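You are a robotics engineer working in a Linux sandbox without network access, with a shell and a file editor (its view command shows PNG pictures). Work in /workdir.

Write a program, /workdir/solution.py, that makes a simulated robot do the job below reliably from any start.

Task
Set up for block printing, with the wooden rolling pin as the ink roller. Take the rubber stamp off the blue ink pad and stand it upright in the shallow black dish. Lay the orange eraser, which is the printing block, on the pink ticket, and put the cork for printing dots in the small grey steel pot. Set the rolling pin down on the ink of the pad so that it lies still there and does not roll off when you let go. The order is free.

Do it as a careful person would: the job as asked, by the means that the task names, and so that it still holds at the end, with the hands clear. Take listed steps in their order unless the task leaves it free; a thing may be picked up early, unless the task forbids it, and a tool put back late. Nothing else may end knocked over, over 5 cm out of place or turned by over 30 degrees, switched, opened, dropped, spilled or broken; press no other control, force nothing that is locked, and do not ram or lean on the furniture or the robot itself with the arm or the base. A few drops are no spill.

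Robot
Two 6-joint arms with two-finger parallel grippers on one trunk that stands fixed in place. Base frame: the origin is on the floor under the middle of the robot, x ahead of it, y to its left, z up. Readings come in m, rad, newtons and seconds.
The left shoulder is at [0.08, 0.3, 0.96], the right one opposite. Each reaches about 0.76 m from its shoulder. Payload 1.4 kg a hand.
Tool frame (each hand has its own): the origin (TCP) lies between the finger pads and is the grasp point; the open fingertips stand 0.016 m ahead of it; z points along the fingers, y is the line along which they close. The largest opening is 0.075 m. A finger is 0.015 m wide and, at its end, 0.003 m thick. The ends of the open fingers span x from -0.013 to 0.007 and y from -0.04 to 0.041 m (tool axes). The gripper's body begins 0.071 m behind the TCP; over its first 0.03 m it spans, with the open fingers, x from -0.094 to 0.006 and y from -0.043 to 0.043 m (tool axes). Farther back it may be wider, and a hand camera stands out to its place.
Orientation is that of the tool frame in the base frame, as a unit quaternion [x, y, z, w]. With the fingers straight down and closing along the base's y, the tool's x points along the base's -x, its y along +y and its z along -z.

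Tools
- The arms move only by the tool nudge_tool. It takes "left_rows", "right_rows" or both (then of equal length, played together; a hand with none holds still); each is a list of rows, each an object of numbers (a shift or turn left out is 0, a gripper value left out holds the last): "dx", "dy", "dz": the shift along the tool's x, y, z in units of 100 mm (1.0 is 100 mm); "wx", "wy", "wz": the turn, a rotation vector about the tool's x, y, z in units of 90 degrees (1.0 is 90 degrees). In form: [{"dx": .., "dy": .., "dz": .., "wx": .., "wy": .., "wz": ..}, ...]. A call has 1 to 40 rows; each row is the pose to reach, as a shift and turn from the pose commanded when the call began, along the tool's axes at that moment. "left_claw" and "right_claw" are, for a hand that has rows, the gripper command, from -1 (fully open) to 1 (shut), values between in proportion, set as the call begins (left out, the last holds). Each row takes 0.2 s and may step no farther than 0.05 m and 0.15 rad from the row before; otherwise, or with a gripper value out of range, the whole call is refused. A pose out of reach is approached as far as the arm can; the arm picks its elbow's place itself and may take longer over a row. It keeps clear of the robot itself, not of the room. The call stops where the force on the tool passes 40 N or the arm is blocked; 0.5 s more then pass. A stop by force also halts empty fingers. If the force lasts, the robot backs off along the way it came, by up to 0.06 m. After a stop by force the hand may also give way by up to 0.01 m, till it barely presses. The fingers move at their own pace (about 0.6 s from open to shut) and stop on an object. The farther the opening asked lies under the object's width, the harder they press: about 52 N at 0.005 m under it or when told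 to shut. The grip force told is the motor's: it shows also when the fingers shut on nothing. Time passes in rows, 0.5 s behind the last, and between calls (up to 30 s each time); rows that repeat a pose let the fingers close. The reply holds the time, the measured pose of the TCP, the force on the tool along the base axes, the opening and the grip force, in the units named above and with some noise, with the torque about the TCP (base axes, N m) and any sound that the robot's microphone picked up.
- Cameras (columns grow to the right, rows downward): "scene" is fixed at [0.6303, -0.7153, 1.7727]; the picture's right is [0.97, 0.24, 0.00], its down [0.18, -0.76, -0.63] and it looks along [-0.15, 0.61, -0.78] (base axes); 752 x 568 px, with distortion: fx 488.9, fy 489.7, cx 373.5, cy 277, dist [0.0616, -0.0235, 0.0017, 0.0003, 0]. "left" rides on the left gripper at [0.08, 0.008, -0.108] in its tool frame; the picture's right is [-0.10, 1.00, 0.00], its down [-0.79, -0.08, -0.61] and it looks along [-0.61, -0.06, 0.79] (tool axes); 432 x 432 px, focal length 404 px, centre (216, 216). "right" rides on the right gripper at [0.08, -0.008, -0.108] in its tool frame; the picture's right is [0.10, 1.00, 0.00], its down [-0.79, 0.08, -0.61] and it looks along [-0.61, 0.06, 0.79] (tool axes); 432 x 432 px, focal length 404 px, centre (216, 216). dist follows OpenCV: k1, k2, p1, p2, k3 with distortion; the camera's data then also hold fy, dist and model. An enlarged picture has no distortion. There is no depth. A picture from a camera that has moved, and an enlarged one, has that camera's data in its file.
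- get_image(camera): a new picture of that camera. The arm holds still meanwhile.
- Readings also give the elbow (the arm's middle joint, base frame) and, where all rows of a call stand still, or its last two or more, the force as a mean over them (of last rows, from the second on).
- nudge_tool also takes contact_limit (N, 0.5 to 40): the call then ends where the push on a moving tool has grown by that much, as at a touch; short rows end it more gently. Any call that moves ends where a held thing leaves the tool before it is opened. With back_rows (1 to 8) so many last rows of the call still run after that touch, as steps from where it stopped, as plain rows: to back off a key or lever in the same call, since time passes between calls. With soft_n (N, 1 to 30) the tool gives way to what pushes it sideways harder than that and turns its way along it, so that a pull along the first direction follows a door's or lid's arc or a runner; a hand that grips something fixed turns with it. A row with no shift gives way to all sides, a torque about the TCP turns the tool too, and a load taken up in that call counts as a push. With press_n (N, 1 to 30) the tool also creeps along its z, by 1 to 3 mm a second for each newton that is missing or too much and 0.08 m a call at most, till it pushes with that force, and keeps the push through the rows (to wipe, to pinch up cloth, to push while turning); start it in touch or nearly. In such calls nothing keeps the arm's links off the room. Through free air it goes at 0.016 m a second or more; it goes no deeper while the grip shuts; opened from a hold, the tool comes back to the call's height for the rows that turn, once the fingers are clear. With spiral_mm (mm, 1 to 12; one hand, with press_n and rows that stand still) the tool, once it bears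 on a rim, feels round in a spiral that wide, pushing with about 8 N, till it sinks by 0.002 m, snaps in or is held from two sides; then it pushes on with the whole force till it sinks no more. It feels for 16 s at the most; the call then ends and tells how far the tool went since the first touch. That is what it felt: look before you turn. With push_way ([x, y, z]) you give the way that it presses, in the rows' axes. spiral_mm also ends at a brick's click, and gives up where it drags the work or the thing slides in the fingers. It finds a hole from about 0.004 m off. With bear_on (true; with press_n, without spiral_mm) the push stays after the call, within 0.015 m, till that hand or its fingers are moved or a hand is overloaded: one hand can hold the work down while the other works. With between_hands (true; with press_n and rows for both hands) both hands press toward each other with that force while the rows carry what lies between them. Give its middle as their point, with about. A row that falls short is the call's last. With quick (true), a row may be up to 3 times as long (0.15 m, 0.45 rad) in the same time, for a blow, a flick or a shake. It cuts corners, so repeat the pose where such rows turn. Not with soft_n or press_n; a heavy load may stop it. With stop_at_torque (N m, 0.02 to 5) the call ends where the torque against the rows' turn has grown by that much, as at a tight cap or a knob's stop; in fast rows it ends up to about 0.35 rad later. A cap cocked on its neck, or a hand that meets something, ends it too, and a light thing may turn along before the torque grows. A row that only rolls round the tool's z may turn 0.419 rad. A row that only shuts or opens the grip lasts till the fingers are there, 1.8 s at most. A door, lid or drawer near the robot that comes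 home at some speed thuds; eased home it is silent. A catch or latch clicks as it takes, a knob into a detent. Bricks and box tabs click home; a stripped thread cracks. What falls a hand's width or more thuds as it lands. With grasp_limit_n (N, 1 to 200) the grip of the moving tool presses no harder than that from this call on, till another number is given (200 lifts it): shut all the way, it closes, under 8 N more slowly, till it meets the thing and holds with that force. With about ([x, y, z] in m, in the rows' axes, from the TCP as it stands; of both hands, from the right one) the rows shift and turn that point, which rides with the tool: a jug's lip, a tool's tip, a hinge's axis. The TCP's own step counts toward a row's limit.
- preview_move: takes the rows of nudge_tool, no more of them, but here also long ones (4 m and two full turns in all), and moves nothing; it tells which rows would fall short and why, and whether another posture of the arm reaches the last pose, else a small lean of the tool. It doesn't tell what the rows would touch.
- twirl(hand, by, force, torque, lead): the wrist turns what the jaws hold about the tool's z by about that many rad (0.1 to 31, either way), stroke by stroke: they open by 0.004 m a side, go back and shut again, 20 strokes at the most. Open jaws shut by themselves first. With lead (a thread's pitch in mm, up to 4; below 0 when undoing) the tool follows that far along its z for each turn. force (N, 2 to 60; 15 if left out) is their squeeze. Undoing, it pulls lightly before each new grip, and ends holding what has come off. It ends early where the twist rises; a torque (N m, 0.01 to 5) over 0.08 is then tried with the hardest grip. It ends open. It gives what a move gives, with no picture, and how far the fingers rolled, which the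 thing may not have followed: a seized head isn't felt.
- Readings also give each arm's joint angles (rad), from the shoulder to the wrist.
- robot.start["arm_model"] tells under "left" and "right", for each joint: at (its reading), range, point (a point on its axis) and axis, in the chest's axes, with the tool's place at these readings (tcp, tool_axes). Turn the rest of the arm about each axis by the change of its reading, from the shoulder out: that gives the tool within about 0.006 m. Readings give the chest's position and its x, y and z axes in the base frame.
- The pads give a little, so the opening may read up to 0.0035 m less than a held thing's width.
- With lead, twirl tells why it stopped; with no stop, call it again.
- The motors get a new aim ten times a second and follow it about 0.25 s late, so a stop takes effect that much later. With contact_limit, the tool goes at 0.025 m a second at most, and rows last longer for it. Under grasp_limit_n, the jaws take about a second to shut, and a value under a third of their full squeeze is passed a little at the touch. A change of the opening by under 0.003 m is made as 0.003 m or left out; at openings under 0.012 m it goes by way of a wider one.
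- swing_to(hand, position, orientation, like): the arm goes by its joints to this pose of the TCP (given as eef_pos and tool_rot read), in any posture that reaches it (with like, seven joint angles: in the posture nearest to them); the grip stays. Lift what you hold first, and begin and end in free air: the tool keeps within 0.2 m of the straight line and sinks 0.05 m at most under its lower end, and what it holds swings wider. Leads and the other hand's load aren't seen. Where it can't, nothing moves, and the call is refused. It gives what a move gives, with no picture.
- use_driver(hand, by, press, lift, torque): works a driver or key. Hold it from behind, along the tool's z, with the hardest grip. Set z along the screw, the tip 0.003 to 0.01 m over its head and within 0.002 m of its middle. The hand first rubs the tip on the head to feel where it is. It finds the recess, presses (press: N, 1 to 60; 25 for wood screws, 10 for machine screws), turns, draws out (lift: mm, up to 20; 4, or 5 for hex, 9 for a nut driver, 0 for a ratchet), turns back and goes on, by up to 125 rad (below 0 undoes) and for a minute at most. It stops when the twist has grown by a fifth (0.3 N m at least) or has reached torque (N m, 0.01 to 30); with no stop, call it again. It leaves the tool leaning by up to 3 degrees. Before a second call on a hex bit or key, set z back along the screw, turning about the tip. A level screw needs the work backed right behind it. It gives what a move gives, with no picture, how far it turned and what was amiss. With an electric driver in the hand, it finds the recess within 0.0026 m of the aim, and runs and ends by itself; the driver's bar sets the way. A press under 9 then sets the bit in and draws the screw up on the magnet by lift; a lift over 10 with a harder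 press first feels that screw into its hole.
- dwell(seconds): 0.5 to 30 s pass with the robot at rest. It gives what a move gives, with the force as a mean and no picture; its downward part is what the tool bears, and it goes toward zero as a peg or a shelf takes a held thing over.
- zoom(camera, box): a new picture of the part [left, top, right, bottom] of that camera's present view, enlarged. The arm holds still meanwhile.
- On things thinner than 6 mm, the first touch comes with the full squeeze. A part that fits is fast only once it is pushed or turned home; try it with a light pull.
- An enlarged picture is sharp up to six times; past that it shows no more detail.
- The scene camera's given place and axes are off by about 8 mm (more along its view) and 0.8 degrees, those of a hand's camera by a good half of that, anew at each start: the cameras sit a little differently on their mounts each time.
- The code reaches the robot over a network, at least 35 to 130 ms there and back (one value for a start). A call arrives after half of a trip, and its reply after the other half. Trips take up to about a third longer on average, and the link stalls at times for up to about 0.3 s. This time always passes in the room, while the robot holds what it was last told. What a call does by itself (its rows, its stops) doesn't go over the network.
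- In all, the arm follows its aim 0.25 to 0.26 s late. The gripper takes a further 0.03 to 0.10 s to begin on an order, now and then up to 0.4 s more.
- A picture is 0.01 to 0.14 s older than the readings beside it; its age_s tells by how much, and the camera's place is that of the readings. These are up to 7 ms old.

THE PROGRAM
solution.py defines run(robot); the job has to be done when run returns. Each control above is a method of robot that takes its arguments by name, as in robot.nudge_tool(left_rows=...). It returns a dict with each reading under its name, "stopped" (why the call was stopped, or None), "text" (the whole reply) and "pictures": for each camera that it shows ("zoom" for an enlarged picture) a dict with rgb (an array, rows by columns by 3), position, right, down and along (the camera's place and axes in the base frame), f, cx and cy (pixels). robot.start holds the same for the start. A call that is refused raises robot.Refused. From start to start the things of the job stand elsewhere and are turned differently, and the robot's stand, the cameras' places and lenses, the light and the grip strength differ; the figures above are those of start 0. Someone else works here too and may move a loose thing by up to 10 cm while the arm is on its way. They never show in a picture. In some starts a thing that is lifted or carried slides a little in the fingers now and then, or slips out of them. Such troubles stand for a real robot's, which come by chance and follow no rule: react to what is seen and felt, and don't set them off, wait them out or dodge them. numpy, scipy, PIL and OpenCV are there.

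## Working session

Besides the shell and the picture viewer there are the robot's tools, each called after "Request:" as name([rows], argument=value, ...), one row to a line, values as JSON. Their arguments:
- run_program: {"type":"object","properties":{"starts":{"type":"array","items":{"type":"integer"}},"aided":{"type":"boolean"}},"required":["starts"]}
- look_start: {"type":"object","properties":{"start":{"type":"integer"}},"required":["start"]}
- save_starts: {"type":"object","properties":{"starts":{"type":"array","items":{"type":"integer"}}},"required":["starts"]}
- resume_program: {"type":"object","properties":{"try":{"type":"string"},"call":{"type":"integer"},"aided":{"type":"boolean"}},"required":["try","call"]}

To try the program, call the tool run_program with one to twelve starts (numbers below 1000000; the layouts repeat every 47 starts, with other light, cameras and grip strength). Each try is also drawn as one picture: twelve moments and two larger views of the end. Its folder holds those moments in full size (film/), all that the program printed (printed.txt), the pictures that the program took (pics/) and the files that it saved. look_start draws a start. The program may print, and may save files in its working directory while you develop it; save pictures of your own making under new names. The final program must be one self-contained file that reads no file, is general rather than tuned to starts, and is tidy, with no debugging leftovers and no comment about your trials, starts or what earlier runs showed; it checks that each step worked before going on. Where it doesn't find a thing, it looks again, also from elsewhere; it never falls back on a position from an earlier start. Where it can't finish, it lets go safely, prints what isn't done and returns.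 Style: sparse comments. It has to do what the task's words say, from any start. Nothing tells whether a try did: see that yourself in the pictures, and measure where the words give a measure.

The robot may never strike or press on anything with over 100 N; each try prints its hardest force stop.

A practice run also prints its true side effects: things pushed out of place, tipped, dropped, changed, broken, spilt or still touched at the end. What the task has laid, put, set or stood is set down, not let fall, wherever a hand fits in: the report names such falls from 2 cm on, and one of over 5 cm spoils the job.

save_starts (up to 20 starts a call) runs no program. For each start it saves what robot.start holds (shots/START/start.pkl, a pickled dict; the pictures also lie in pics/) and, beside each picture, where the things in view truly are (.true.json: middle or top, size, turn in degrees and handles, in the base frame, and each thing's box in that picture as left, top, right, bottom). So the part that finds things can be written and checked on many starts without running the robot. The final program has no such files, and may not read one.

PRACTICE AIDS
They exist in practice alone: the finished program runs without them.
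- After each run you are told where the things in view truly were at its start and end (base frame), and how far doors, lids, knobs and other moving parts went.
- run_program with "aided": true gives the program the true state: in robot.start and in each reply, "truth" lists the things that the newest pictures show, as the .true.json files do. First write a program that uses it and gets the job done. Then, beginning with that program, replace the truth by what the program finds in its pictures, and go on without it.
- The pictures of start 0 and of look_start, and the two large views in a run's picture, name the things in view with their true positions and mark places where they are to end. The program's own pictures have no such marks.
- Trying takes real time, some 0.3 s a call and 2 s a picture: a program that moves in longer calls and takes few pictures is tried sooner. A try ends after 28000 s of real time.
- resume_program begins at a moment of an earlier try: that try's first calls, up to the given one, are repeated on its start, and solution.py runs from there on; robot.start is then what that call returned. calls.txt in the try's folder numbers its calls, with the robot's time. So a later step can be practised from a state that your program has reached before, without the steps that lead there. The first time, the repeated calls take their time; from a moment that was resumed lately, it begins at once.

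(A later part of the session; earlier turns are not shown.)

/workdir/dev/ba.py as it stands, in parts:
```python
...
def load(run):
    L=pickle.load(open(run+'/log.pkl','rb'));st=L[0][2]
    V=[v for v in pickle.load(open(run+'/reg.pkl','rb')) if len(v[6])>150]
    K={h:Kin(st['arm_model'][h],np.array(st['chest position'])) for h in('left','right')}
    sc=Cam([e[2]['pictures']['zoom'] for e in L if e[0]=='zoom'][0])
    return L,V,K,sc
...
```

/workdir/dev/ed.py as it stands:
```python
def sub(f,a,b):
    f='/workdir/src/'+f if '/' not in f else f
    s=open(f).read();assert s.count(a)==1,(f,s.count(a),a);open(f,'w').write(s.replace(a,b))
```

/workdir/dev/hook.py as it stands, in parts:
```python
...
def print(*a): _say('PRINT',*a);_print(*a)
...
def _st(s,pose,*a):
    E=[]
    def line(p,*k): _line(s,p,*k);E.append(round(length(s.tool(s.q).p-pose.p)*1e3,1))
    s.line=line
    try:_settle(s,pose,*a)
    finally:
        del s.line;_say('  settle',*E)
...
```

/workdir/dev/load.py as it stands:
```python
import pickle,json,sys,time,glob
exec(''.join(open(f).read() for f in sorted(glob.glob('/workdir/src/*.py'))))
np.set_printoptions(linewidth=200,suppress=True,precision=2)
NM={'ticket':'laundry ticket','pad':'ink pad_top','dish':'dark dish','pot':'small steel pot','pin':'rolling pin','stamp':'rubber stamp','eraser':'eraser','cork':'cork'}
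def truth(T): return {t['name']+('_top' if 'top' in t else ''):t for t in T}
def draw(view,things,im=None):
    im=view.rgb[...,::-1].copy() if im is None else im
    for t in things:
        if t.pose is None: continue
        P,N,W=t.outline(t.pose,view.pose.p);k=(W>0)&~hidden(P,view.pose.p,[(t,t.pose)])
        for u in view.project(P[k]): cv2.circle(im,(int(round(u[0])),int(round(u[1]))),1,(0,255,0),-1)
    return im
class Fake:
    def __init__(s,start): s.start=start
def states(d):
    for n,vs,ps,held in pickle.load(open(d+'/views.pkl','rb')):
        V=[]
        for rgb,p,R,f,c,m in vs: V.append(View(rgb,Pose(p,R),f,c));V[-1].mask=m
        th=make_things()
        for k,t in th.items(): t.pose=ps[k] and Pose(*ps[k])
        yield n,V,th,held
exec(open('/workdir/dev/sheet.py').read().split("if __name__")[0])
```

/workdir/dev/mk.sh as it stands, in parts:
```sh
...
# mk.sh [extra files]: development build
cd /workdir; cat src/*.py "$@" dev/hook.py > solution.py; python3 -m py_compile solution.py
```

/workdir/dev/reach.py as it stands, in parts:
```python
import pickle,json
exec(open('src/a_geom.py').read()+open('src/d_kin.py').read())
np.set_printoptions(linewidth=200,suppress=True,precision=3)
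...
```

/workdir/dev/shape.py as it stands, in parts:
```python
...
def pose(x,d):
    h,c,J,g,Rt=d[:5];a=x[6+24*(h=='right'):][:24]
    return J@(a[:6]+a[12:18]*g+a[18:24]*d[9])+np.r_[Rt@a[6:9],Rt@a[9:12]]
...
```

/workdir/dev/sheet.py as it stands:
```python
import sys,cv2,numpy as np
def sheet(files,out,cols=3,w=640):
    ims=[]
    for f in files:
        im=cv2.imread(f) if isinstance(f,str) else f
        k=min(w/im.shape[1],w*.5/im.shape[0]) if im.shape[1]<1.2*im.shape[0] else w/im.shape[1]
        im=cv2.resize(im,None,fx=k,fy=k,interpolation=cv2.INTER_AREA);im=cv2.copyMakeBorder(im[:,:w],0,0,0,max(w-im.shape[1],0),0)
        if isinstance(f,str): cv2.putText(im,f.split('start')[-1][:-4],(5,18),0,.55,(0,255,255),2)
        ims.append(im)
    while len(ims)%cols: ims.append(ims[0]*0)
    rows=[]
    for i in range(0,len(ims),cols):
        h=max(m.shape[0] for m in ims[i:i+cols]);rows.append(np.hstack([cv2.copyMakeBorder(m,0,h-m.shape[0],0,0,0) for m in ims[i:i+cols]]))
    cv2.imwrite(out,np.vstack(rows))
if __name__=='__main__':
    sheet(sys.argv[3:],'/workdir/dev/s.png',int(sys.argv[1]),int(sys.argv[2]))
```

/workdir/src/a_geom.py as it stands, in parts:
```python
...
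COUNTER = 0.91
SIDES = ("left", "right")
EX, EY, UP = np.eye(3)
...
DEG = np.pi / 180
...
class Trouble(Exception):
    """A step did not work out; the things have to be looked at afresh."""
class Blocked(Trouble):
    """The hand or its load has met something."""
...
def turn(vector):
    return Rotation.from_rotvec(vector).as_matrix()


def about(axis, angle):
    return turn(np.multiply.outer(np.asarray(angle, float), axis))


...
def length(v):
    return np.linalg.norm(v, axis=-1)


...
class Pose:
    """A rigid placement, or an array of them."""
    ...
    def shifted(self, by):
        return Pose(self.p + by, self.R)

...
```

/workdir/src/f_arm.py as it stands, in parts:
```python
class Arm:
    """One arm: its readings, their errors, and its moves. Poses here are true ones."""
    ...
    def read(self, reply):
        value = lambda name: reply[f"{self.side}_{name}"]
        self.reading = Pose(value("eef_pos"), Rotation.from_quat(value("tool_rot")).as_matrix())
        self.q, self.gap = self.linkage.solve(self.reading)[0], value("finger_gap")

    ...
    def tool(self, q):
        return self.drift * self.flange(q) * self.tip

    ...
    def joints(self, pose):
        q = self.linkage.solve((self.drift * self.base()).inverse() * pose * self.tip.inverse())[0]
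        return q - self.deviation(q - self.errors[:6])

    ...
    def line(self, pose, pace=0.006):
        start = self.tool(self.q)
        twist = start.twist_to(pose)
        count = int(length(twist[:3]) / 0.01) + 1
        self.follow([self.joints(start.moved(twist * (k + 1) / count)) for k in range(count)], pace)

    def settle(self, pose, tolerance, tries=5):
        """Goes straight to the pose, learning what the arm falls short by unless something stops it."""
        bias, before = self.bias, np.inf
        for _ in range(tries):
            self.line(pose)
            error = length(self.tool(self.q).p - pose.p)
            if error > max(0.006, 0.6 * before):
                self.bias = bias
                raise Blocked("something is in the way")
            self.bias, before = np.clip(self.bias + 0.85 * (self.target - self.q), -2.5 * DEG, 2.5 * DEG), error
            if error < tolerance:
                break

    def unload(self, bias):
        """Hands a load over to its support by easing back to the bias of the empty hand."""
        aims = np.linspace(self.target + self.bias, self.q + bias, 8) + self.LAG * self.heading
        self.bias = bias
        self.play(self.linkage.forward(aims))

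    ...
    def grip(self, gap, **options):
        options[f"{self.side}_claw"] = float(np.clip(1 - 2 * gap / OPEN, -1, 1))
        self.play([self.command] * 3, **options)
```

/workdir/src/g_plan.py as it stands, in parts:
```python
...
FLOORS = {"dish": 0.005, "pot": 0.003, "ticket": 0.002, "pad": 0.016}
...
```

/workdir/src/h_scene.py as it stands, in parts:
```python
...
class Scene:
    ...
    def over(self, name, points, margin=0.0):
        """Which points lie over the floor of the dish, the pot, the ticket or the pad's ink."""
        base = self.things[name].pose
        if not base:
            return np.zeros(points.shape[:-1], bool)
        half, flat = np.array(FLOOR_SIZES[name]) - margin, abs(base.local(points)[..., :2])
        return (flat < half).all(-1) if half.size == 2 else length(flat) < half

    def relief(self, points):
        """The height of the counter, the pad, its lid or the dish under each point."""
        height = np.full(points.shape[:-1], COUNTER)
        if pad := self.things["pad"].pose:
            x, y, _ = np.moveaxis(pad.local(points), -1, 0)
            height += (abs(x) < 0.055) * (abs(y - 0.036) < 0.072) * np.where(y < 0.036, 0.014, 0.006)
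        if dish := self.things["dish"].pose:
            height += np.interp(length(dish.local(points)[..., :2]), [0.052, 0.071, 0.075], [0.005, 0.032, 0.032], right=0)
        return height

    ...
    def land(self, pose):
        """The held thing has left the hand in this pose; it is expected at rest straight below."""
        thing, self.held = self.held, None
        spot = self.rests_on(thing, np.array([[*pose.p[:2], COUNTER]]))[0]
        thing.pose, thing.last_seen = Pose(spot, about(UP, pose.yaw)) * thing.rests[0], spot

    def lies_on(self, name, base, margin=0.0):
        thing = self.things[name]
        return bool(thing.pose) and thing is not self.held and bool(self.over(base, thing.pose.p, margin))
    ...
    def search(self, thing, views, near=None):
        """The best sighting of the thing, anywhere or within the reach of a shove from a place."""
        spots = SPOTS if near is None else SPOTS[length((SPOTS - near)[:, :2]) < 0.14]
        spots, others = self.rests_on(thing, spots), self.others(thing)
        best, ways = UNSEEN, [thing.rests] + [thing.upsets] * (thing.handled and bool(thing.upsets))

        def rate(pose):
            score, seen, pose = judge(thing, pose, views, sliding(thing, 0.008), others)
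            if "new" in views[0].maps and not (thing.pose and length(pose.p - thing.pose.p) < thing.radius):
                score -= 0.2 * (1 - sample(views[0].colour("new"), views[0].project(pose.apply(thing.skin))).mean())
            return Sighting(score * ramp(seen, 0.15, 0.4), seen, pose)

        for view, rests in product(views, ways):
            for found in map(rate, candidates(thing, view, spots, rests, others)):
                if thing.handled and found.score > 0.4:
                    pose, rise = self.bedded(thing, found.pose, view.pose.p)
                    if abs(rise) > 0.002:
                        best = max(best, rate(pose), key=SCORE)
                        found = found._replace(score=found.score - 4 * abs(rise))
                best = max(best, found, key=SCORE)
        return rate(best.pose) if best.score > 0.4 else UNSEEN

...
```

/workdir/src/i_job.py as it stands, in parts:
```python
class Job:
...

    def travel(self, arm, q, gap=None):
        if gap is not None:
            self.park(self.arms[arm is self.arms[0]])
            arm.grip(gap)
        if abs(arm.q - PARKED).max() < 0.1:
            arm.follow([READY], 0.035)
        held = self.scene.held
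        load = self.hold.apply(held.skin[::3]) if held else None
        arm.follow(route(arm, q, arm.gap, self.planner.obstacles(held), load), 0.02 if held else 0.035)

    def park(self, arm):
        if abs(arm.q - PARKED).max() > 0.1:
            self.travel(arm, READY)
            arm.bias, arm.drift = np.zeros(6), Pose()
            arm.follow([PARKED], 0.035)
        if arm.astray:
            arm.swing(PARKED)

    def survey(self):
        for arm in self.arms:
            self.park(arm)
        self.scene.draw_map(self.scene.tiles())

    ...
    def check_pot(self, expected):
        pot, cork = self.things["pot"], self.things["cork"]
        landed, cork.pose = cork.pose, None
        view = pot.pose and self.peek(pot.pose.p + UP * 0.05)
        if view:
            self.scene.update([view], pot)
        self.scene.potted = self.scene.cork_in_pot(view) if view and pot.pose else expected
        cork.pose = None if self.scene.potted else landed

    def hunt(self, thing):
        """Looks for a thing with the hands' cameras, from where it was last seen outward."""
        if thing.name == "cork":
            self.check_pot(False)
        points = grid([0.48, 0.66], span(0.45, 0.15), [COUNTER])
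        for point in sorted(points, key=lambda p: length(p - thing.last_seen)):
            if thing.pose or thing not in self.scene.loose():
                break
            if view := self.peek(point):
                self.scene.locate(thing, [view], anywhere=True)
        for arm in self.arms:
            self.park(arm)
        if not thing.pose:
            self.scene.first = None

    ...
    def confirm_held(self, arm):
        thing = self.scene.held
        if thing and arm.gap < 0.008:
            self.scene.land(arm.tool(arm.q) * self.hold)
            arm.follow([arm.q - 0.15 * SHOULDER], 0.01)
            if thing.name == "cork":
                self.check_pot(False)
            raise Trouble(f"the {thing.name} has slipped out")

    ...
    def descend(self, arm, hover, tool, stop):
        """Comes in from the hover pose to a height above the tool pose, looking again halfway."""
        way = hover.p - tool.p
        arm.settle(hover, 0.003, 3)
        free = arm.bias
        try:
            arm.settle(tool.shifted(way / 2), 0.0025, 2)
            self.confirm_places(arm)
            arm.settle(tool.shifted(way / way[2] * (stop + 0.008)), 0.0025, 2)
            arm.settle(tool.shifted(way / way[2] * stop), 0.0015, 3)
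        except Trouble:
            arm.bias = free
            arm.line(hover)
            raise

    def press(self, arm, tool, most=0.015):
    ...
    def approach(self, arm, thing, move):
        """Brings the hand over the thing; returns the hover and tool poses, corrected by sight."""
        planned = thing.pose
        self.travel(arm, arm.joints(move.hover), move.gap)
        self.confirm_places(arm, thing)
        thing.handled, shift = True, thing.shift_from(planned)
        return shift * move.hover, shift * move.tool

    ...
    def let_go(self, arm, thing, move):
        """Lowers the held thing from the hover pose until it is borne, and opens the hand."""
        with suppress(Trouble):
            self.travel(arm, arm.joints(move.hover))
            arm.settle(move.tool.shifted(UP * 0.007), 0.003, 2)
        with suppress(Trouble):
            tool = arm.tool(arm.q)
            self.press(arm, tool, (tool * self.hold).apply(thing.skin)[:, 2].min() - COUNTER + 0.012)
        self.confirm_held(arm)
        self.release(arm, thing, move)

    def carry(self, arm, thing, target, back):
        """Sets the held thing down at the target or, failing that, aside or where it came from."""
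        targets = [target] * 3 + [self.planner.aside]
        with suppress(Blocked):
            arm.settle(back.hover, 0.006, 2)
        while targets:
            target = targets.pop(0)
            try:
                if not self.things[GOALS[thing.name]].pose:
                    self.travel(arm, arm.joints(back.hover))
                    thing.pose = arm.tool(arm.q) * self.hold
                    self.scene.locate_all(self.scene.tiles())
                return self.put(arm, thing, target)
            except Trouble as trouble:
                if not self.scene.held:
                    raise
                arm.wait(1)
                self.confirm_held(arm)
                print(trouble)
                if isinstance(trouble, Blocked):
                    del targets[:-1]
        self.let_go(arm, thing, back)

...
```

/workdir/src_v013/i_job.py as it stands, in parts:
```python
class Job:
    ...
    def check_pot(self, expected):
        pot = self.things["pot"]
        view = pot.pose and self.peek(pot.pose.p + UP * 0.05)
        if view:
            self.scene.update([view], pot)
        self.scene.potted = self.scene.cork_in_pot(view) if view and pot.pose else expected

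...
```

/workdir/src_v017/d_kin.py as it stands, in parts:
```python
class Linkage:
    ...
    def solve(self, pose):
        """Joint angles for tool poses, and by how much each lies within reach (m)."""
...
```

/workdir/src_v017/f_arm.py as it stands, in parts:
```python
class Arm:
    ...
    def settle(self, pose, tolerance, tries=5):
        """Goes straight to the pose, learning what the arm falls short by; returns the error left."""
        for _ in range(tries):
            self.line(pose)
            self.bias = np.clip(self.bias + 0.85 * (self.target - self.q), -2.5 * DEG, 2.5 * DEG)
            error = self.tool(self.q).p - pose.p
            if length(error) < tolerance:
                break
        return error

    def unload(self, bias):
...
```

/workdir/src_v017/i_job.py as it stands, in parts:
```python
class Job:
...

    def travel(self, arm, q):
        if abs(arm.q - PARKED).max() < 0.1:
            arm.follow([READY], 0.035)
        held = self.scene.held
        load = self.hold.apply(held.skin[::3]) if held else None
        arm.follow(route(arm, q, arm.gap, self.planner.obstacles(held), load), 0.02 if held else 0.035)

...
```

```bash
cd /workdir; cat > /tmp/e.py <<'E'
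exec(open('dev/ed.py').read())
A,F,G,H,I=['src/'+n for n in ('a_geom.py','f_arm.py','g_plan.py','h_scene.py','i_job.py')]
sub(I,'''    def travel(self, arm, q, gap=None):
        if gap is not None:
            self.park(self.arms[arm is self.arms[0]])
            arm.grip(gap)
''','''    def travel(self, arm, q):
''')
sub(I,'''        self.travel(arm, arm.joints(move.hover), move.gap)
''','''        self.park_other(arm)
        arm.grip(move.gap)
        self.travel(arm, arm.joints(move.hover))
''')
sub(I,'''        self.park(self.arms[arm is self.arms[0]])
''','''        self.park_other(arm)
''')
sub(I,'''    def survey(self):''','''    def park_other(self, arm):
        self.park(self.arms[1 - self.arms.index(arm)])

    def survey(self):''')
sub(I,'''            arm.bias = free
            arm.line(hover)
''','''            arm.bias = free
            if arm.tool(arm.q).p[2] < hover.p[2]:
                arm.line(hover)
''')
sub(I,'''            if thing.name == "cork":
                self.check_pot(False)
            raise Trouble(f"the {thing.name} has slipped out")''','''            raise Trouble(f"the {thing.name} has slipped out")''')
sub(I,'''        pot, cork = self.things["pot"], self.things["cork"]
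        landed, cork.pose = cork.pose, None
''','''        pot = self.things["pot"]
''')
sub(I,'''        cork.pose = None if self.scene.potted else landed
''','')
sub(H,'''        thing.pose, thing.last_seen = Pose(spot, about(UP, pose.yaw)) * thing.rests[0], spot
''','''        thing.pose, thing.last_seen = Pose(spot, about(UP, pose.yaw)) * thing.rests[0], spot
        if self.over("pot", spot, -0.01):
            thing.pose = None
''')
sub(H,'''        """The height of the counter, the pad, its lid or the dish under each point."""
        height = np.full(points.shape[:-1], COUNTER)
''','''        """The height of the counter, the ticket, the pad, its lid or the dish under each point."""
        height = COUNTER + FLOORS["ticket"] * self.over("ticket", points)
''')
sub(H,'if thing.handled and found.score > 0.4:','if len(ways) > 1 and found.score > 0.4:')
E
python3 /tmp/e.py; bash dev/mk.sh; grep -n "def lies_on" -A14 src/h_scene.py
```

```text
72:    def lies_on(self, name, base, margin=0.0):
73-        thing = self.things[name]
74-        return bool(thing.pose) and thing is not self.held and bool(self.over(base, thing.pose.p, margin))
75-
76-    def is_done(self, name):
77-        if name == "cork":
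78-            return self.potted
79-        thing, margin = self.things[name], {"stamp": 0.025, "eraser": 0.008, "pin": 0.016}[name]
80-        if not self.lies_on(name, GOALS[name], margin) or thing.pose.R[2, 2] < np.cos(10 * DEG):
81-            return False
82-        return name != "eraser" or self.over("ticket", thing.pose.apply(thing.skin)).mean() > 0.75
83-
84-    def tile(self, x, y, half):
85-        """An enlarged part of the scene camera's view, with the arms masked."""
86-        uv = self.overview.project(grid([x - 0.25, x + 0.25], [y - half, y + half], [COUNTER]))
```

Request:
run_program(starts=[141,158])

```text
start 141: the program ran to its end; ended at 622 s after 325 calls; force stops 0; side effects: none; picture: runs/018_start141/film.png
truly, at the start (base frame, m): rubber stamp middle [0.514, -0.143, 0.963], turned -90.0 degrees; dark dish middle [0.662, -0.364, 0.926], turned -154.0 degrees; eraser middle [0.694, -0.046, 0.916], turned 161.0 degrees; laundry ticket middle [0.609, 0.122, 0.911], turned -172.0 degrees; cork middle [0.491, -0.006, 0.92], turned 106.0 degrees; small steel pot middle [0.446, 0.196, 0.943], turned 119.0 degrees; rolling pin middle [0.425, -0.143, 0.938], turned -90.0 degrees; ink pad top [0.514, -0.143, 0.924], turned -90.0 degrees; ink pad middle [0.55, -0.143, 0.918], turned -90.0 degrees; cupboard door middle [0.427, -0.145, 0.51], turned to 0.0 degrees (shut 0.0, open 94.0)
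truly, at the end (base frame, m): rubber stamp middle [0.661, -0.366, 0.953], turned 41.0 degrees; dark dish middle [0.662, -0.364, 0.926], turned -154.0 degrees; eraser middle [0.615, 0.122, 0.918], turned -164.0 degrees; laundry ticket middle [0.609, 0.122, 0.911], turned -172.0 degrees; cork middle [0.444, 0.205, 0.924], turned 63.0 degrees; small steel pot middle [0.446, 0.196, 0.943], turned 119.0 degrees; rolling pin middle [0.519, -0.15, 0.954], turned 91.0 degrees
truly, parts that move: cupboard door turns from 0 (shut) to 94 (open) degrees: 0 at the start, 0 to 0 on the way, 0 at the end
something is in the way
something is in the way
the pin has slipped out
real 594 cpu 78 sim 621.7 calls 325

start 158: the program ran to its end; ended at 662 s after 334 calls; force stops 0; side effects: none; picture: runs/018_start158/film.png
truly, at the start (base frame, m): rubber stamp middle [0.569, 0.01, 0.963], turned -90.0 degrees; dark dish middle [0.663, -0.172, 0.926], turned 69.0 degrees; eraser middle [0.682, 0.154, 0.916], turned 95.0 degrees; laundry ticket middle [0.651, 0.411, 0.911], turned 121.0 degrees; cork middle [0.55, 0.097, 0.921], turned 77.0 degrees; small steel pot middle [0.464, 0.432, 0.943], turned 62.0 degrees; rolling pin middle [0.48, 0.01, 0.938], turned -90.0 degrees; ink pad top [0.569, 0.01, 0.924], turned -90.0 degrees; ink pad middle [0.605, 0.01, 0.918], turned -90.0 degrees
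truly, at the end (base frame, m): rubber stamp middle [0.67, -0.172, 0.953], turned -110.0 degrees; dark dish middle [0.663, -0.172, 0.926], turned 69.0 degrees; eraser middle [0.66, 0.412, 0.918], turned -151.0 degrees; laundry ticket middle [0.651, 0.411, 0.911], turned 121.0 degrees; cork middle [0.452, 0.431, 0.924], turned 32.0 degrees; small steel pot middle [0.464, 0.432, 0.943], turned 62.0 degrees; rolling pin middle [0.57, 0.016, 0.954], turned -94.0 degrees
truly, parts that move: cupboard door turns from 0 (shut) to 94 (open) degrees: 0 at the start, 0 to 0 on the way, 0 at the end; tap lever turns from 0 (shut) to 40 (open) degrees: 0 at the start, 0 to 0 on the way, 0 at the end
something is in the way
something is in the way
real 656 cpu 75 sim 662.0 calls 334
```

```bash
cd /workdir; for r in 018_start141 018_start158; do echo $r; grep -E "TAKE|settle|PRINT|PUT|DRAG|slid|gripped" runs/$r/trace.txt | sed -E 's/^[0-9]+s //; s/ +/ /g' | awk '/settle/{sub(/^#[0-9]+ settle/,"");printf "|%s",$0;next}{printf "\n%s",substr($0,1,70)}'; echo; done
```

```text
018_start141

#49 TAKE stamp right 0.8/0.8 h-21 l0 t40 [ 502.1 -146.1 983.4] gap 55| 1.5| 2.3| 0.5| 1.3
#61 gripped gap 0.03 hold [38.2 -0.2 49. ]| 2.3
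#62 PUT onto_goal| 4.0 6.3
#68 PRINT something is in the way
#68 PUT aside| 1.7| 3.7 2.0| 2.7 2.9| 3.8 1.0
#91 TAKE stamp right 0.8/0.8 h-51 l0 t40 [ 530.4 -236. 969.4] gap 55| 2.2| 0.4| 0.4| 0.9
#103 gripped gap 0.0302 hold [37.6 -0.2 49.1]| 2.4
#104 PUT onto_goal| 3.4 0.5| 2.5 1.6| 1.4| 3.3 5.0 0.7
#126 TAKE cork left 0.7/1.4 h11 l-4 t30 [478.5 -9.6 928.6] gap 41| 0.4| 3.9 2.5| 2.6 0.8| 0.6
#140 gripped gap 0.0205 hold [ 1.2 -0. 11.3]| 0.4
#141 PUT onto_goal
#145 slid [-2.2 0. 1.6 0. 1.9 0. ]| 3.2 2.3| 2.4| 1.0| 1.0
#164 TAKE eraser right 4.7/6.4 h-1 l8 t50 [669.1 -48.8 928.7] gap 49| 2.9| 1.7| 10.8 18.4
#178 PRINT something is in the way
#184 DRAG eraser right 1.0 h135 l-40 t-10 [679.6 -58.5 935.8] [-101.4 | 5.9 2.6| 0.6| 0.9| 3.2 2.6 3.3
#211 TAKE eraser left 1.0/1.0 h-26 l0 t42 [590.3 -21.3 926.2] gap 44| 2.3| 3.0 3.4| 3.6 1.0| 3.2 2.7 0.7
#228 gripped gap 0.0211 hold [ 6.6 -0. 10.5]| 11.1 1.9
#230 PUT onto_goal| 4.0 4.0 1.9| 2.9 3.2| 0.9| 1.2
#251 TAKE pin right 0.0/0.1 h89 l0 t-0 [ 416.3 -149. 937.5] gap 75| 0.9| 1.0| 0.6| 0.9
#263 gripped gap 0.0551 hold [-4.5 -0. 1.5]| 12.5
#265 PUT onto_goal
#268 PRINT the pin has slipped out
#275 TAKE pin right 0.0/0.1 h90 l0 t-0 [ 418.6 -147.7 937.5] gap 75| 1.5| 2.2| 1.2| 1.7 1.8 2.1
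#290 gripped gap 0.0551 hold [-3.9 -0. 4. ]| 13.4 3.0
#292 PUT onto_goal
#297 slid [10.2 0. -1.3 -0. 0.4 -0. ]| 9.2 3.6 1.7| 2.3| 1.7| 1.8 1.0
018_start158

#48 TAKE stamp right 1.0/1.0 h40 l0 t45 [558.5 4.6 983.2] gap 55| 1.4| 5.8 3.9| 3.5 0.6| 0.9
#62 gripped gap 0.0299 hold [40.7 -0.1 44.4]| 3.1
#63 PUT onto_goal| 1.6| 1.4| 3.4 3.1| 8.5 1.3
#84 TAKE cork left 0.6/1.3 h-9 l-4 t30 [537.3 95.6 928.6] gap 41| 2.1| 4.2 3.2| 2.7 1.3| 1.8 1.7 1.5
#100 gripped gap 0.0185 hold [ 0.3 -0. 10. ]| 1.7
#101 PUT onto_goal
#105 slid [-1.6 0. 3.5 -0. -1. -0. ]| 2.7| 0.9| 2.2| 0.8
#123 TAKE eraser left 4.8/4.8 h-54 l5 t50 [669.1 159.2 928. ] gap 57| 8.2 1.0| 9.6 2.3| 3.1 3.5| 3.6 2.6 2.1
#141 gripped gap 0.0213 hold [ 9.6 -0. 13.1]| 4.3
#142 PUT onto_goal| 3.8 0.5| 3.1 2.5| 0.5| 0.7
#163 TAKE pin left 2.4/3.7 h-91 l27 t35 [468.9 12.6 942.6] gap 75| 1.1| 3.1 1.0| 0.9| 1.3
#176 gripped gap 0.0554 hold [2.1 0. 7.3]| 28.1 21.5
#178 PUT onto_goal| 24.4 16.1
#184 PRINT something is in the way
#184 PUT aside| 26.7 2.0| 5.0 0.7| 1.8| 1.2
#209 TAKE pin left 2.0/3.2 h-106 l27 t-20 [483. 186.5 943. ] gap 75| 1.4| 1.8| 1.3| 1.0
#222 gripped gap 0.0556 hold [-6. 0. 5.5]| 27.8 10.5
#224 PUT onto_goal
#230 slid [ 7.6 0. 11.5 -0. 2.1 -0. ]| 15.3 11.1
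#236 PRINT something is in the way
#236 PUT aside
#242 slid [ 2.5 0. -14.3 0. -1. 0. ]
#247 slid [-7.6 0. 7.6 0. -1.7 -0. ]| 13.9 3.2 4.5| 4.4 3.4| 2.0| 3.5 3.5 2.2
#277 TAKE pin left 2.0/3.3 h-105 l27 t-20 [484.7 168.2 943. ] gap 75| 0.4| 3.2 1.4| 1.5| 1.1
#291 gripped gap 0.0556 hold [-6.7 0. 5.4]| 25.7 9.8
#293 PUT onto_goal
#299 slid [ 7.6 0. 10.5 0. 2.7 0. ]| 14.8 2.8| 4.3 2.2| 3.0 1.7| 9.1 4.4 5.6
```

```bash
cd /workdir; cat > dev/tq.py <<'E'
exec(open('dev/load.py').read())
L=pickle.load(open(f'runs/{sys.argv[1]}/log.pkl','rb'));side=sys.argv[2]
for n in range(int(sys.argv[3]),int(sys.argv[4])+1):
    name,k,r=L[n]
    if name=='nudge_tool' and side+'_rows' in k:
        l=k[side+'_rows'][-1]
        print(n,len(k[side+'_rows']),'cmd',np.round(np.array([l['dx'],l['dy'],l['dz']])*100,1),np.round(np.array([l['wx'],l['wy'],l['wz']])*90,1),'pos',np.round(np.array(r[side+'_eef_pos'])*1e3),'q',np.round(np.array(r[side+'_joint angles'])/DEG,1),'F',np.round(r[side+'_ft_force']), 'SHORT' if 'short' in r['text'] else '')
E
python3 dev/tq.py 018_start141 right 169 178 | sed -E 's/ +/ /g'; cat src/d_kin.py
```

```text
170 3 cmd [-1.9 1.9 1. ] [ 0.7 -0.2 0.5] pos [665. -42. 983.] q [ 25.1 58.8 0. 30.6 37.7 103.9 22.6] F [-9. -5. -3.] 
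171 7 cmd [13. 0.4 19.2] [0.3 0.1 0.1] pos [673. -38. 962.] q [ 25.3 63.7 0. 25.7 38.3 104.5 23.1] F [-12. -6. -1.] 
174 4 cmd [0.1 0.6 1. ] [-0.8 -0.3 -0.5] pos [671. -38. 943.] q [ 25.3 63.6 0. 29.2 36.2 104.2 22.8] F [13. 5. 1.] 
175 5 cmd [-10.2 2.2 -4. ] [-0.5 -1.3 0.4] pos [676. -36. 972.] q [ 25.3 62.6 0. 26.7 36.3 104.2 22.8] F [-9. -5. -1.] 
176 6 cmd [ -6.3 -1.3 -19.9] [ 1. 1.4 -0.2] pos [663. -41. 971.] q [ 25.4 61.1 0. 27.6 40.2 104.2 22.9] F [8. 3. 1.] 
177 3 cmd [0. 0. 0.] [0. 0. 0.] pos [663. -41. 971.] q [ 25.4 61.1 0. 27.6 40.2 104.2 22.9] F [9. 4. 2.] 
178 5 cmd [-1.1 0.1 0.2] [ 0.1 -0.3 0.3] pos [664. -41. 976.] q [ 25.5 61.3 0. 26.5 40.6 104.8 23.1] F [-4. -2. -3.] 
class Linkage:
    """One arm's kinematics, from the robot's own model."""

    JOINTS = [0, 1, 3, 4, 5, 6]

    def __init__(self, model, chest):
        pick = lambda key: np.array(model[key], float)[self.JOINTS]
        self.at, self.range, self.axes = pick("at"), pick("range"), unit(pick("axis"))
        self.points = pick("point") + chest
        axes = Rotation.from_matrix(np.array(model["tool_axes"]).T).as_matrix()
        self.tool = Pose(np.array(model["tcp"]) + chest, axes)
        base, shoulder, elbow, wrist, swivel, roll = self.points
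        centre = roll + self.axes[5] * ((swivel - roll) @ self.axes[5])
        self.centre = self.tool.local(centre)
        self.offset = length((shoulder - base)[:2])
        self.links = length(np.diff([shoulder, elbow, wrist, centre], axis=0))
        self.zero, self.signs = np.zeros(6), np.ones(6)
        angles = self.solve(self.tool)[0]
        signs = [np.sign(self.solve(self.forward(self.at + 0.05 * e))[0] - angles) @ e
                 for e in np.eye(6)]
        self.signs = np.array(signs)
        self.zero = self.at - self.signs * angles

    def frames(self, q):
        pose, frames = Pose(), []
        for point, axis, angle in zip(self.points, self.axes, np.moveaxis(q - self.at, -1, 0)):
            R = about(axis, angle)
            pose = pose * Pose(point - R @ point, R)
            frames.append(pose)
        return frames

    def forward(self, q):
        return self.frames(q)[-1] * self.tool

    def hinges(self, q):
        frames = self.frames(q)
        points = np.stack([f.p + f.R @ p for f, p in zip(frames, self.points)], -2)
        return points, np.stack([f.R @ a for f, a in zip(frames, self.axes)], -2)

    def jacobian(self, q, point):
        points, axes = self.hinges(q)
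        return np.hstack([np.cross(axes, point - points), axes]).T

    def solve(self, pose):
        """Joint angles for tool poses, and by how much each lies within reach (m)."""
        upper, fore, wrist = self.links
        centre = pose.p + pose.R @ self.centre - self.points[0]
        swing = np.arctan2(centre[..., 1], centre[..., 0])
        R = about(UP, -swing) @ pose.R
        x, z = R[..., 0], R[..., 2]
        pitch = np.arctan2(z[..., 0], -z[..., 2])
        swivel = np.arcsin(np.clip(z[..., 1], -1, 1))
        back = np.stack([-np.cos(pitch), 0 * pitch, -np.sin(pitch)], -1)
        roll = np.arctan2((np.cross(back, x) * z).sum(-1), (back * x).sum(-1))
        out = length(centre[..., :2]) - self.offset - wrist * np.sin(pitch)
        up = centre[..., 2] + self.points[0, 2] - self.points[1, 2] + wrist * np.cos(pitch)
        reach = np.hypot(out, up)
        bend = np.arccos(np.clip((reach ** 2 - upper ** 2 - fore ** 2) / (2 * upper * fore), -1, 1))
        lean = np.arctan2(out, up) - np.arctan2(fore * np.sin(bend), upper + fore * np.cos(bend))
        angles = np.stack([swing, lean, bend, np.pi - pitch - lean - bend, swivel, roll], -1)
        return self.zero + self.signs * angles, upper + fore - reach
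```

```bash
cd /workdir; cat > dev/tlag.py <<'E'
exec(open('dev/load.py').read())
def series(d,side):
    L=pickle.load(open(d+'/log.pkl','rb'));A=Arm(Fake(L[0][2]),side);cmd=None;out=[];prev=None
    for n,(name,k,r) in enumerate(L):
        if name=='swing_to' and k['hand']==side:cmd=Pose(k['position'],Rotation.from_quat(k['orientation']).as_matrix());A.read(r);prev=A.q
        elif name=='nudge_tool' and side+'_rows' in k and cmd is not None:
            l=k[side+'_rows'][-1];cmd=cmd*Pose(np.array([l['dx'],l['dy'],l['dz']])*.1,turn(np.array([l['wx'],l['wy'],l['wz']])*90*DEG))
            if r['stopped']:cmd=None;continue
            A.read(r);aim=A.linkage.solve(cmd)[0]
            out.append((n,aim,A.q,A.q-prev,length((A.reading.p-A.linkage.points[1])[:2]),A.gap,len(k[side+'_rows'])));prev=A.q
    return out
if __name__=='__main__':
  for d in sys.argv[1:]:
    for side in SIDES:
        S=[s for s in series(d,side) if s[6]<24 and not .045<s[5]<.06 or 0]
        if len(S)<25:continue
        e=np.array([s[1]-s[2] for s in S])/DEG;dq=np.array([s[3] for s in S])/DEG;lev=np.array([s[4] for s in S]);o=f'{d[5:]} {side[0]} n{len(S)}'
        for j in (0,1,2,3):
            m=(abs(dq[:,j])>.15)&(abs(dq[:,j])<6);sg=np.sign(dq[m,j]);X=np.c_[sg,np.ones(m.sum()),lev[m]-.5]
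            c=np.linalg.lstsq(X,e[m,j],rcond=None)[0];o+=f' | {c[0]:.2f} {c[1]:.2f} ±{np.std(e[m,j]-X@c):.2f}'
        print(o)
E
python3 dev/tlag.py runs/018* runs/014* runs/013_start10[1-6]
```

```text
018_start141 l n57 | 0.10 -0.04 ±0.06 | 0.44 -0.12 ±0.46 | 0.09 0.32 ±0.40 | 0.10 -0.33 ±0.49
018_start141 r n79 | 0.14 -0.02 ±0.15 | 0.44 -0.08 ±0.38 | 0.12 0.02 ±0.51 | 0.09 -0.19 ±0.46
018_start158 l n83 | 0.14 -0.06 ±0.16 | 0.44 -0.06 ±0.38 | 0.11 0.10 ±0.49 | 0.10 -0.12 ±0.37
014_start73 l n65 | 0.16 0.03 ±0.11 | 0.53 -0.03 ±0.58 | 0.02 0.19 ±0.49 | 0.06 -0.13 ±0.48
014_start73 r n37 | 0.19 -0.05 ±0.08 | 0.30 0.34 ±0.34 | 0.10 -0.36 ±0.49 | -0.01 -0.11 ±0.33
014_start92 l n58 | 0.14 0.01 ±0.09 | 0.29 0.01 ±0.48 | 0.17 -0.04 ±0.58 | 0.15 -0.11 ±0.47
014_start92 r n74 | 0.12 -0.10 ±0.13 | 0.40 -0.07 ±0.55 | 0.07 -0.05 ±0.51 | 0.31 0.16 ±0.72
013_start101 l n60 | 0.17 0.04 ±0.16 | 0.27 -0.09 ±0.58 | 0.14 -0.08 ±0.61 | 0.09 -0.13 ±0.41
013_start101 r n37 | 0.09 -0.06 ±0.11 | 0.45 -0.16 ±0.52 | -0.03 0.13 ±0.52 | 0.12 -0.46 ±0.39
013_start102 l n55 | 0.10 -0.05 ±0.12 | 0.61 0.03 ±0.48 | 0.19 -0.11 ±0.51 | 0.20 -0.07 ±0.48
013_start102 r n39 | 0.15 -0.07 ±0.08 | 0.28 0.12 ±0.59 | 0.16 -0.33 ±0.69 | 0.25 0.39 ±1.13
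013_start103 l n46 | 0.25 0.01 ±0.09 | 0.58 -0.12 ±0.64 | 0.16 -0.26 ±0.74 | 0.04 -0.11 ±0.61
013_start103 r n37 | 0.09 0.01 ±0.15 | 0.49 -0.16 ±0.42 | -0.08 0.14 ±0.46 | 0.07 -0.41 ±0.33Traceback (most recent call last):
  File "/workdir/dev/tlag.py", line 15, in <module>
    S=[s for s in series(d,side) if s[6]<24 and not .045<s[5]<.06 or 0]
                  ~~~~~~^^^^^^^^
  File "/workdir/dev/tlag.py", line 3, in series
    L=pickle.load(open(d+'/log.pkl','rb'));A=Arm(Fake(L[0][2]),side);cmd=None;out=[];prev=None
                  ~~~~^^^^^^^^^^^^^^^^^^^
FileNotFoundError: [Errno 2] No such file or directory: 'runs/013_start104/log.pkl'
```

```bash
cd /workdir; cat > /tmp/t.py <<'E'
import sys;a=sys.argv;sys.argv=['x']
exec(open('dev/tlag.py').read().split("if __name__")[0])
for s in series('runs/'+a[1],a[2]):
    if int(a[3])<=s[0]<=int(a[4]):print(s[0],'aim',np.round(s[1][1:4]/DEG,1),'e',np.round((s[1]-s[2])/DEG,1),'dq',np.round(s[3][1:4]/DEG,1))
E
python3 /tmp/t.py 018_start141 right 165 200 | sed -E 's/ +/ /g'; echo;  python3 /tmp/t.py 018_start158 left 126 141 | sed -E 's/ +/ /g'
```

```text
165 aim [-14.7 63.1 68.8] e [-0. 0.1 -0.1 0.1 -0. 0. ] dq [-0.1 0.1 0. ]
166 aim [-13.9 62.9 68.8] e [ 0.2 0.1 -0.2 -0.3 -0.1 -0.2] dq [ 0.8 -0.2 0.5]
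167 aim [58.1 33. 36.8] e [ 0.3 0.9 -0.5 0.2 0.2 0.4] dq [ 71.2 -29.6 -32.6]
170 aim [60.5 28. 39.5] e [ 0.3 1.4 -1.7 1.3 0.6 0.5] dq [ 1.9 -3.8 1.7]
171 aim [63.8 26.6 37.9] e [ 0.2 -0.4 2. -1. 0.3 0.2] dq [ 5.1 -5.2 0.7]
174 aim [62.6 29.4 35.7] e [ 0.2 -1.2 0.5 -0.8 -0.1 -0.2] dq [-0.5 4.3 -2.4]
175 aim [62.5 28.1 35.6] e [ 0.1 -0.1 1.3 -0.6 -0.1 -0.3] dq [-1.2 -2. -0.3]
176 aim [60.6 26.9 40.5] e [ 0.3 -0.6 -0.7 0.3 0.4 0.1] dq [-1.4 0.7 4. ]
177 aim [60.6 26.9 40.5] e [ 0.3 -0.5 -0.9 0.4 0.5 0.2] dq [-0.1 0.2 -0.1]
178 aim [60.6 26.9 40.3] e [ 0.1 -0.8 0.5 -0.4 0.1 0.2] dq [ 0.3 -1.4 0.6]
179 aim [-13.9 61.8 69.9] e [-0.3 -0.2 0.1 0.1 -0.3 -0.5] dq [-75. 35.3 29. ]
180 aim [-14.7 63.1 68.6] e [-0.4 -0.3 0.2 -0.1 -0.1 0.1] dq [-0.8 1.3 -1.1]
185 aim [-14.7 63.1 68.6] e [-0.3 -0.2 0.1 0. -0.4 0. ] dq [-0.1 0.1 -0.1]
186 aim [-13.9 63.1 68.8] e [-0.1 -0.1 0.3 -0.3 -0.6 -0.3] dq [ 0.7 -0.2 0.5]
187 aim [49.7 51.2 34.9] e [ 0.3 0.4 0.3 -0.5 -0.1 -0.3] dq [ 63.1 -12. -33.7]
188 aim [50.2 51.1 34.7] e [ 0.3 0.9 -0. -0. 0. -0.2] dq [ 0. 0.3 -0.8]
191 aim [50.5 50.4 35.1] e [ 0.3 1. -0.3 0.1 0.3 0.4] dq [ 0.2 -0.4 0.4]
192 aim [51.1 50.2 35.1] e [ 0.2 0.8 -0.4 0. 0.3 0.2] dq [ 0.8 -0.1 0. ]
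193 aim [55.1 45.9 35. ] e [ 0.2 0.7 -0.2 -0. 0.3 0.2] dq [ 4.2 -4.5 -0. ]
196 aim [55.6 45.5 35. ] e [ 0.2 0.3 0.5 -0.4 0.5 0.3] dq [ 0.8 -1.1 0.3]
197 aim [57.8 43.2 35. ] e [ 0.1 0.6 0.6 -0.4 -0. 0.3] dq [ 1.9 -2.3 0.1]
198 aim [57.9 43.6 34.9] e [ 0.1 0.6 0.3 -0.2 -0.3 0.1] dq [ 0.1 0.7 -0.4]
199 aim [57.9 43. 35.3] e [ 0.1 0.3 0.1 0. -0.2 -0.2] dq [ 0.3 -0.4 0.3]
200 aim [59.3 41.5 35.1] e [ 0.3 0.9 -0.5 0.3 0.3 0.2] dq [ 0.8 -1. -0.5]

126 aim [57.2 33.6 46.9] e [ 0.1 1.4 -1.6 0.6 -0.5 -0.5] dq [ 70.4 -27.9 -22.7]
129 aim [53.6 38.7 43.5] e [ 0.3 -1.2 0.1 -0.3 0.5 0.3] dq [-1. 3.5 -2.4]
130 aim [53. 38.7 43.3] e [ 0.2 -0.7 -0.4 0.1 0.2 0.3] dq [-1.1 0.5 -0.6]
131 aim [56. 39.3 40.5] e [ 0.2 1.2 -0.6 -0.1 0.1 0.5] dq [ 1.2 0.8 -2.7]
132 aim [57. 38.8 40.3] e [ 0.1 1.1 -0.7 0.2 -0. 0.4] dq [ 1.1 -0.4 -0.5]
135 aim [57.9 39.2 39.7] e [ 0.3 1.1 -0.1 0.1 0.3 0.4] dq [ 0.8 -0.2 -0.5]
136 aim [57.9 39.5 39.6] e [ 0.3 0.1 1.4 -1.1 0.3 0.4] dq [ 1.1 -1.2 1.1]
137 aim [57.7 40.8 37.5] e [ 0.3 -0.4 1. -0.6 0.2 0.2] dq [ 0.2 1.7 -2.6]
138 aim [56.9 40.5 38.1] e [ 0.2 -0.6 0.1 -0.2 0.1 -0.2] dq [-0.6 0.6 0.1]
139 aim [57.9 39.8 38.2] e [ 0.1 0.3 -0.6 0.3 -0. -0.2] dq [ 0.1 -0.1 -0.4]
140 aim [58.6 39.8 37.3] e [ 0.2 0.5 0.4 -0.6 0.1 0.1] dq [ 0.4 -1. 0. ]
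141 aim [58.6 39.8 37.3] e [0.1 0.2 0.4 0.6 0.2 0. ] dq [ 0.4 0. -1.2]
```

```bash
cd /workdir; cat > /tmp/e.py <<'E'
exec(open('dev/ed.py').read())
A,F,G,H,I=['src/'+n for n in ('a_geom.py','f_arm.py','g_plan.py','h_scene.py','i_job.py')]
s=open(F).read();a=s.index('        """Goes straight to the pose, learning');b=s.index('    def unload')
s=s[:a]+'''        """Goes straight to the pose, learning what the arm falls short by; returns the error left."""
        for _ in range(tries):
            self.line(pose)
            self.bias = np.clip(self.bias + 0.85 * (self.target - self.q), -2.5 * DEG, 2.5 * DEG)
            if (error := length(self.tool(self.q).p - pose.p)) < tolerance:
                break
        return error

'''+s[b:];open(F,'w').write(s)
sub(I,'''            arm.settle(tool.shifted(way / way[2] * stop), 0.0015, 3)
''','''            if arm.settle(tool.shifted(way / way[2] * stop), 0.0015, 3) > 0.008:
                raise Blocked("something is in the way")
''')
sub(I,'''        with suppress(Blocked):
            arm.settle(back.hover, 0.006, 2)
''','''        with suppress(Trouble):
            arm.settle(back.hover, 0.006, 2)
''')
sub('dev/hook.py','try:_settle(s,pose,*a)','try:return _settle(s,pose,*a)')
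E
python3 /tmp/e.py; bash dev/mk.sh; cat > dev/st.sh <<'E'
#!/bin/bash
# st.sh RUNS: one line per step with the settle errors
for r in "$@"; do echo $r; grep -E "TAKE|settle|PRINT|PUT|DRAG" $r/trace.txt | sed -E 's/^[0-9]+s //; s/ +/ /g; s/ \[.*//' | awk '/settle/{sub(/^#[0-9]+ settle /,"");gsub(/\.[0-9]/,"");printf "|%s",$0;next}/PUT/{printf " PUT";next}{printf "\n%s ",substr($0,1,50)}'; echo; done
E
```

```text
(no output)
```

Request:
run_program(starts=[170,173,176,183,185,188])

```text
start 170: the program ran to its end; ended at 652 s after 337 calls; force stops 0; side effects: sill pot was pushed out of place; picture: runs/019_start170/film.png
truly, at the start (base frame, m): rubber stamp middle [0.514, -0.137, 0.963], turned -90.0 degrees; dark dish middle [0.674, -0.313, 0.926], turned 75.0 degrees; eraser middle [0.664, 0.113, 0.916], turned -101.0 degrees; laundry ticket middle [0.665, 0.242, 0.911], turned -49.0 degrees; cork middle [0.498, -0.012, 0.921], turned 15.0 degrees; small steel pot middle [0.551, 0.101, 0.943], turned 154.0 degrees; rolling pin middle [0.425, -0.137, 0.938], turned -90.0 degrees; ink pad top [0.514, -0.137, 0.924], turned -90.0 degrees; ink pad middle [0.55, -0.137, 0.918], turned -90.0 degrees; cupboard door middle [0.427, -0.045, 0.51], turned to 0.0 degrees (shut 0.0, open 94.0)
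truly, at the end (base frame, m): rubber stamp middle [0.673, -0.313, 0.953], turned -81.0 degrees; dark dish middle [0.674, -0.313, 0.926], turned 76.0 degrees; eraser middle [0.663, 0.245, 0.918], turned -2.0 degrees; laundry ticket middle [0.665, 0.242, 0.911], turned -49.0 degrees; cork middle [0.494, 0.065, 0.924], turned 68.0 degrees; small steel pot middle [0.489, 0.066, 0.943], turned 153.0 degrees; rolling pin middle [0.512, -0.127, 0.954], turned -106.0 degrees
truly, parts that move: cupboard door turns from 0 (shut) to 94 (open) degrees: 0 at the start, 0 to 0 on the way, 0 at the end
something is not where it was
something is in the way
real 656 cpu 94 sim 652.0 calls 337

start 173: the program ran to its end; ended at 462 s after 249 calls; force stops 0; side effects: none; picture: runs/019_start173/film.png
truly, at the start (base frame, m): rubber stamp middle [0.514, 0.118, 0.963], turned -90.0 degrees; dark dish middle [0.554, -0.127, 0.926], turned 96.0 degrees; eraser middle [0.717, 0.211, 0.916], turned 82.0 degrees; laundry ticket middle [0.622, 0.4, 0.911], turned -152.0 degrees; cork middle [0.507, 0.252, 0.921], turned 120.0 degrees; small steel pot middle [0.422, 0.491, 0.943], turned 144.0 degrees; rolling pin middle [0.402, 0.2, 0.938], turned -91.0 degrees; ink pad top [0.514, 0.118, 0.924], turned -90.0 degrees
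truly, at the end (base frame, m): rubber stamp middle [0.558, -0.128, 0.953], turned -149.0 degrees; dark dish middle [0.555, -0.127, 0.926], turned 96.0 degrees; eraser middle [0.62, 0.4, 0.918], turned 120.0 degrees; laundry ticket middle [0.621, 0.402, 0.911], turned -152.0 degrees; small steel pot middle [0.422, 0.491, 0.943], turned 144.0 degrees; rolling pin middle [0.505, 0.112, 0.954], turned -100.0 degrees
real 439 cpu 60 sim 461.7 calls 249

start 176: the program ran to its end; ended at 540 s after 270 calls; force stops 0; side effects: none; picture: runs/019_start176/film.png
truly, at the start (base frame, m): rubber stamp middle [0.514, -0.249, 0.963], turned -90.0 degrees; dark dish middle [0.615, -0.408, 0.926], turned -79.0 degrees; eraser middle [0.699, -0.162, 0.916], turned 40.0 degrees; laundry ticket middle [0.681, 0.099, 0.911], turned 88.0 degrees; cork middle [0.548, -0.08, 0.921], turned 45.0 degrees; small steel pot middle [0.479, 0.159, 0.943], turned -9.0 degrees; rolling pin middle [0.425, -0.249, 0.938], turned -90.0 degrees; ink pad top [0.514, -0.249, 0.924], turned -90.0 degrees; ink pad middle [0.55, -0.249, 0.918], turned -90.0 degrees
truly, at the end (base frame, m): rubber stamp middle [0.616, -0.407, 0.953], turned -81.0 degrees; dark dish middle [0.615, -0.408, 0.926], turned -79.0 degrees; eraser middle [0.685, 0.117, 0.918], turned -30.0 degrees; laundry ticket middle [0.681, 0.099, 0.911], turned 88.0 degrees; small steel pot middle [0.479, 0.159, 0.943], turned -9.0 degrees; rolling pin middle [0.51, -0.253, 0.954], turned 91.0 degrees
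truly, parts that move: cupboard door turns from 0 (shut) to 94 (open) degrees: 0 at the start, 0 to 0 on the way, 0 at the end
something is in the way
real 530 cpu 71 sim 539.0 calls 270

start 183: the program ran to its end; ended at 497 s after 256 calls; force stops 0; side effects: none; picture: runs/019_start183/film.png
truly, at the start (base frame, m): rubber stamp middle [0.514, -0.266, 0.963], turned -90.0 degrees; dark dish middle [0.57, -0.426, 0.926], turned -90.0 degrees; eraser middle [0.702, -0.173, 0.916], turned 133.0 degrees; laundry ticket middle [0.659, 0.022, 0.911], turned 97.0 degrees; cork middle [0.508, -0.157, 0.921], turned 61.0 degrees; small steel pot middle [0.533, 0.079, 0.943], turned -95.0 degrees; rolling pin middle [0.426, -0.266, 0.938], turned -90.0 degrees; ink pad top [0.514, -0.266, 0.924], turned -90.0 degrees; ink pad middle [0.55, -0.266, 0.918], turned -90.0 degrees
truly, at the end (base frame, m): rubber stamp middle [0.57, -0.429, 0.953], turned -68.0 degrees; dark dish middle [0.57, -0.426, 0.926], turned -90.0 degrees; eraser middle [0.661, 0.024, 0.918], turned -147.0 degrees; laundry ticket middle [0.661, 0.022, 0.911], turned 97.0 degrees; cork middle [0.527, 0.074, 0.924], turned 66.0 degrees; small steel pot middle [0.533, 0.079, 0.943], turned -95.0 degrees; rolling pin middle [0.516, -0.269, 0.954], turned 70.0 degrees
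real 497 cpu 71 sim 497.1 calls 256

start 185: the program ran to its end; ended at 478 s after 238 calls; force stops 0; side effects: none; picture: runs/019_start185/film.png
truly, at the start (base frame, m): rubber stamp middle [0.514, -0.041, 0.963], turned -90.0 degrees; dark dish middle [0.643, -0.201, 0.926], turned 82.0 degrees; eraser middle [0.704, 0.133, 0.916], turned 102.0 degrees; laundry ticket middle [0.572, 0.254, 0.911], turned 113.0 degrees; cork middle [0.575, 0.158, 0.921], turned 170.0 degrees; small steel pot middle [0.438, 0.292, 0.943], turned 61.0 degrees; rolling pin middle [0.416, -0.08, 0.938], turned 96.0 degrees; ink pad top [0.514, -0.041, 0.924], turned -90.0 degrees; ink pad middle [0.55, -0.041, 0.918], turned -90.0 degrees; cupboard door middle [0.427, 0.055, 0.51], turned to 0.0 degrees (shut 0.0, open 94.0)
truly, at the end (base frame, m): rubber stamp middle [0.649, -0.191, 0.953], turned -112.0 degrees; dark dish middle [0.643, -0.201, 0.926], turned 83.0 degrees; eraser middle [0.574, 0.246, 0.918], turned 106.0 degrees; laundry ticket middle [0.571, 0.254, 0.911], turned 113.0 degrees; cork middle [0.448, 0.286, 0.924], turned 55.0 degrees; small steel pot middle [0.438, 0.292, 0.943], turned 61.0 degrees; rolling pin middle [0.526, -0.043, 0.954], turned 91.0 degrees; ink pad top [0.515, -0.039, 0.924], turned -90.0 degrees
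truly, parts that move: cupboard door turns from 0 (shut) to 94 (open) degrees: 0 at the start, 0 to 0 on the way, 0 at the end
real 457 cpu 55 sim 477.0 calls 238

start 188: the program ran to its end; ended at 434 s after 214 calls; force stops 0; side effects: none; picture: runs/019_start188/film.png
truly, at the start (base frame, m): rubber stamp middle [0.514, -0.143, 0.963], turned -90.0 degrees; dark dish middle [0.662, -0.364, 0.926], turned -154.0 degrees; eraser middle [0.694, -0.046, 0.916], turned 161.0 degrees; laundry ticket middle [0.609, 0.122, 0.911], turned -172.0 degrees; cork middle [0.491, -0.006, 0.92], turned 106.0 degrees; small steel pot middle [0.446, 0.196, 0.943], turned 119.0 degrees; rolling pin middle [0.425, -0.143, 0.938], turned -90.0 degrees; ink pad top [0.514, -0.143, 0.924], turned -90.0 degrees; ink pad middle [0.55, -0.143, 0.918], turned -90.0 degrees; cupboard door middle [0.427, -0.145, 0.51], turned to 0.0 degrees (shut 0.0, open 94.0)
truly, at the end (base frame, m): rubber stamp middle [0.661, -0.364, 0.953], turned -79.0 degrees; dark dish middle [0.662, -0.364, 0.926], turned -154.0 degrees; eraser middle [0.595, 0.124, 0.918], turned -179.0 degrees; laundry ticket middle [0.609, 0.122, 0.911], turned -172.0 degrees; cork middle [0.446, 0.209, 0.925], turned 57.0 degrees; small steel pot middle [0.446, 0.196, 0.943], turned 119.0 degrees; rolling pin middle [0.512, -0.145, 0.954], turned 90.0 degrees
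truly, parts that move: cupboard door turns from 0 (shut) to 94 (open) degrees: 0 at the start, 0 to 0 on the way, 0 at the end
real 412 cpu 53 sim 433.5 calls 214
```

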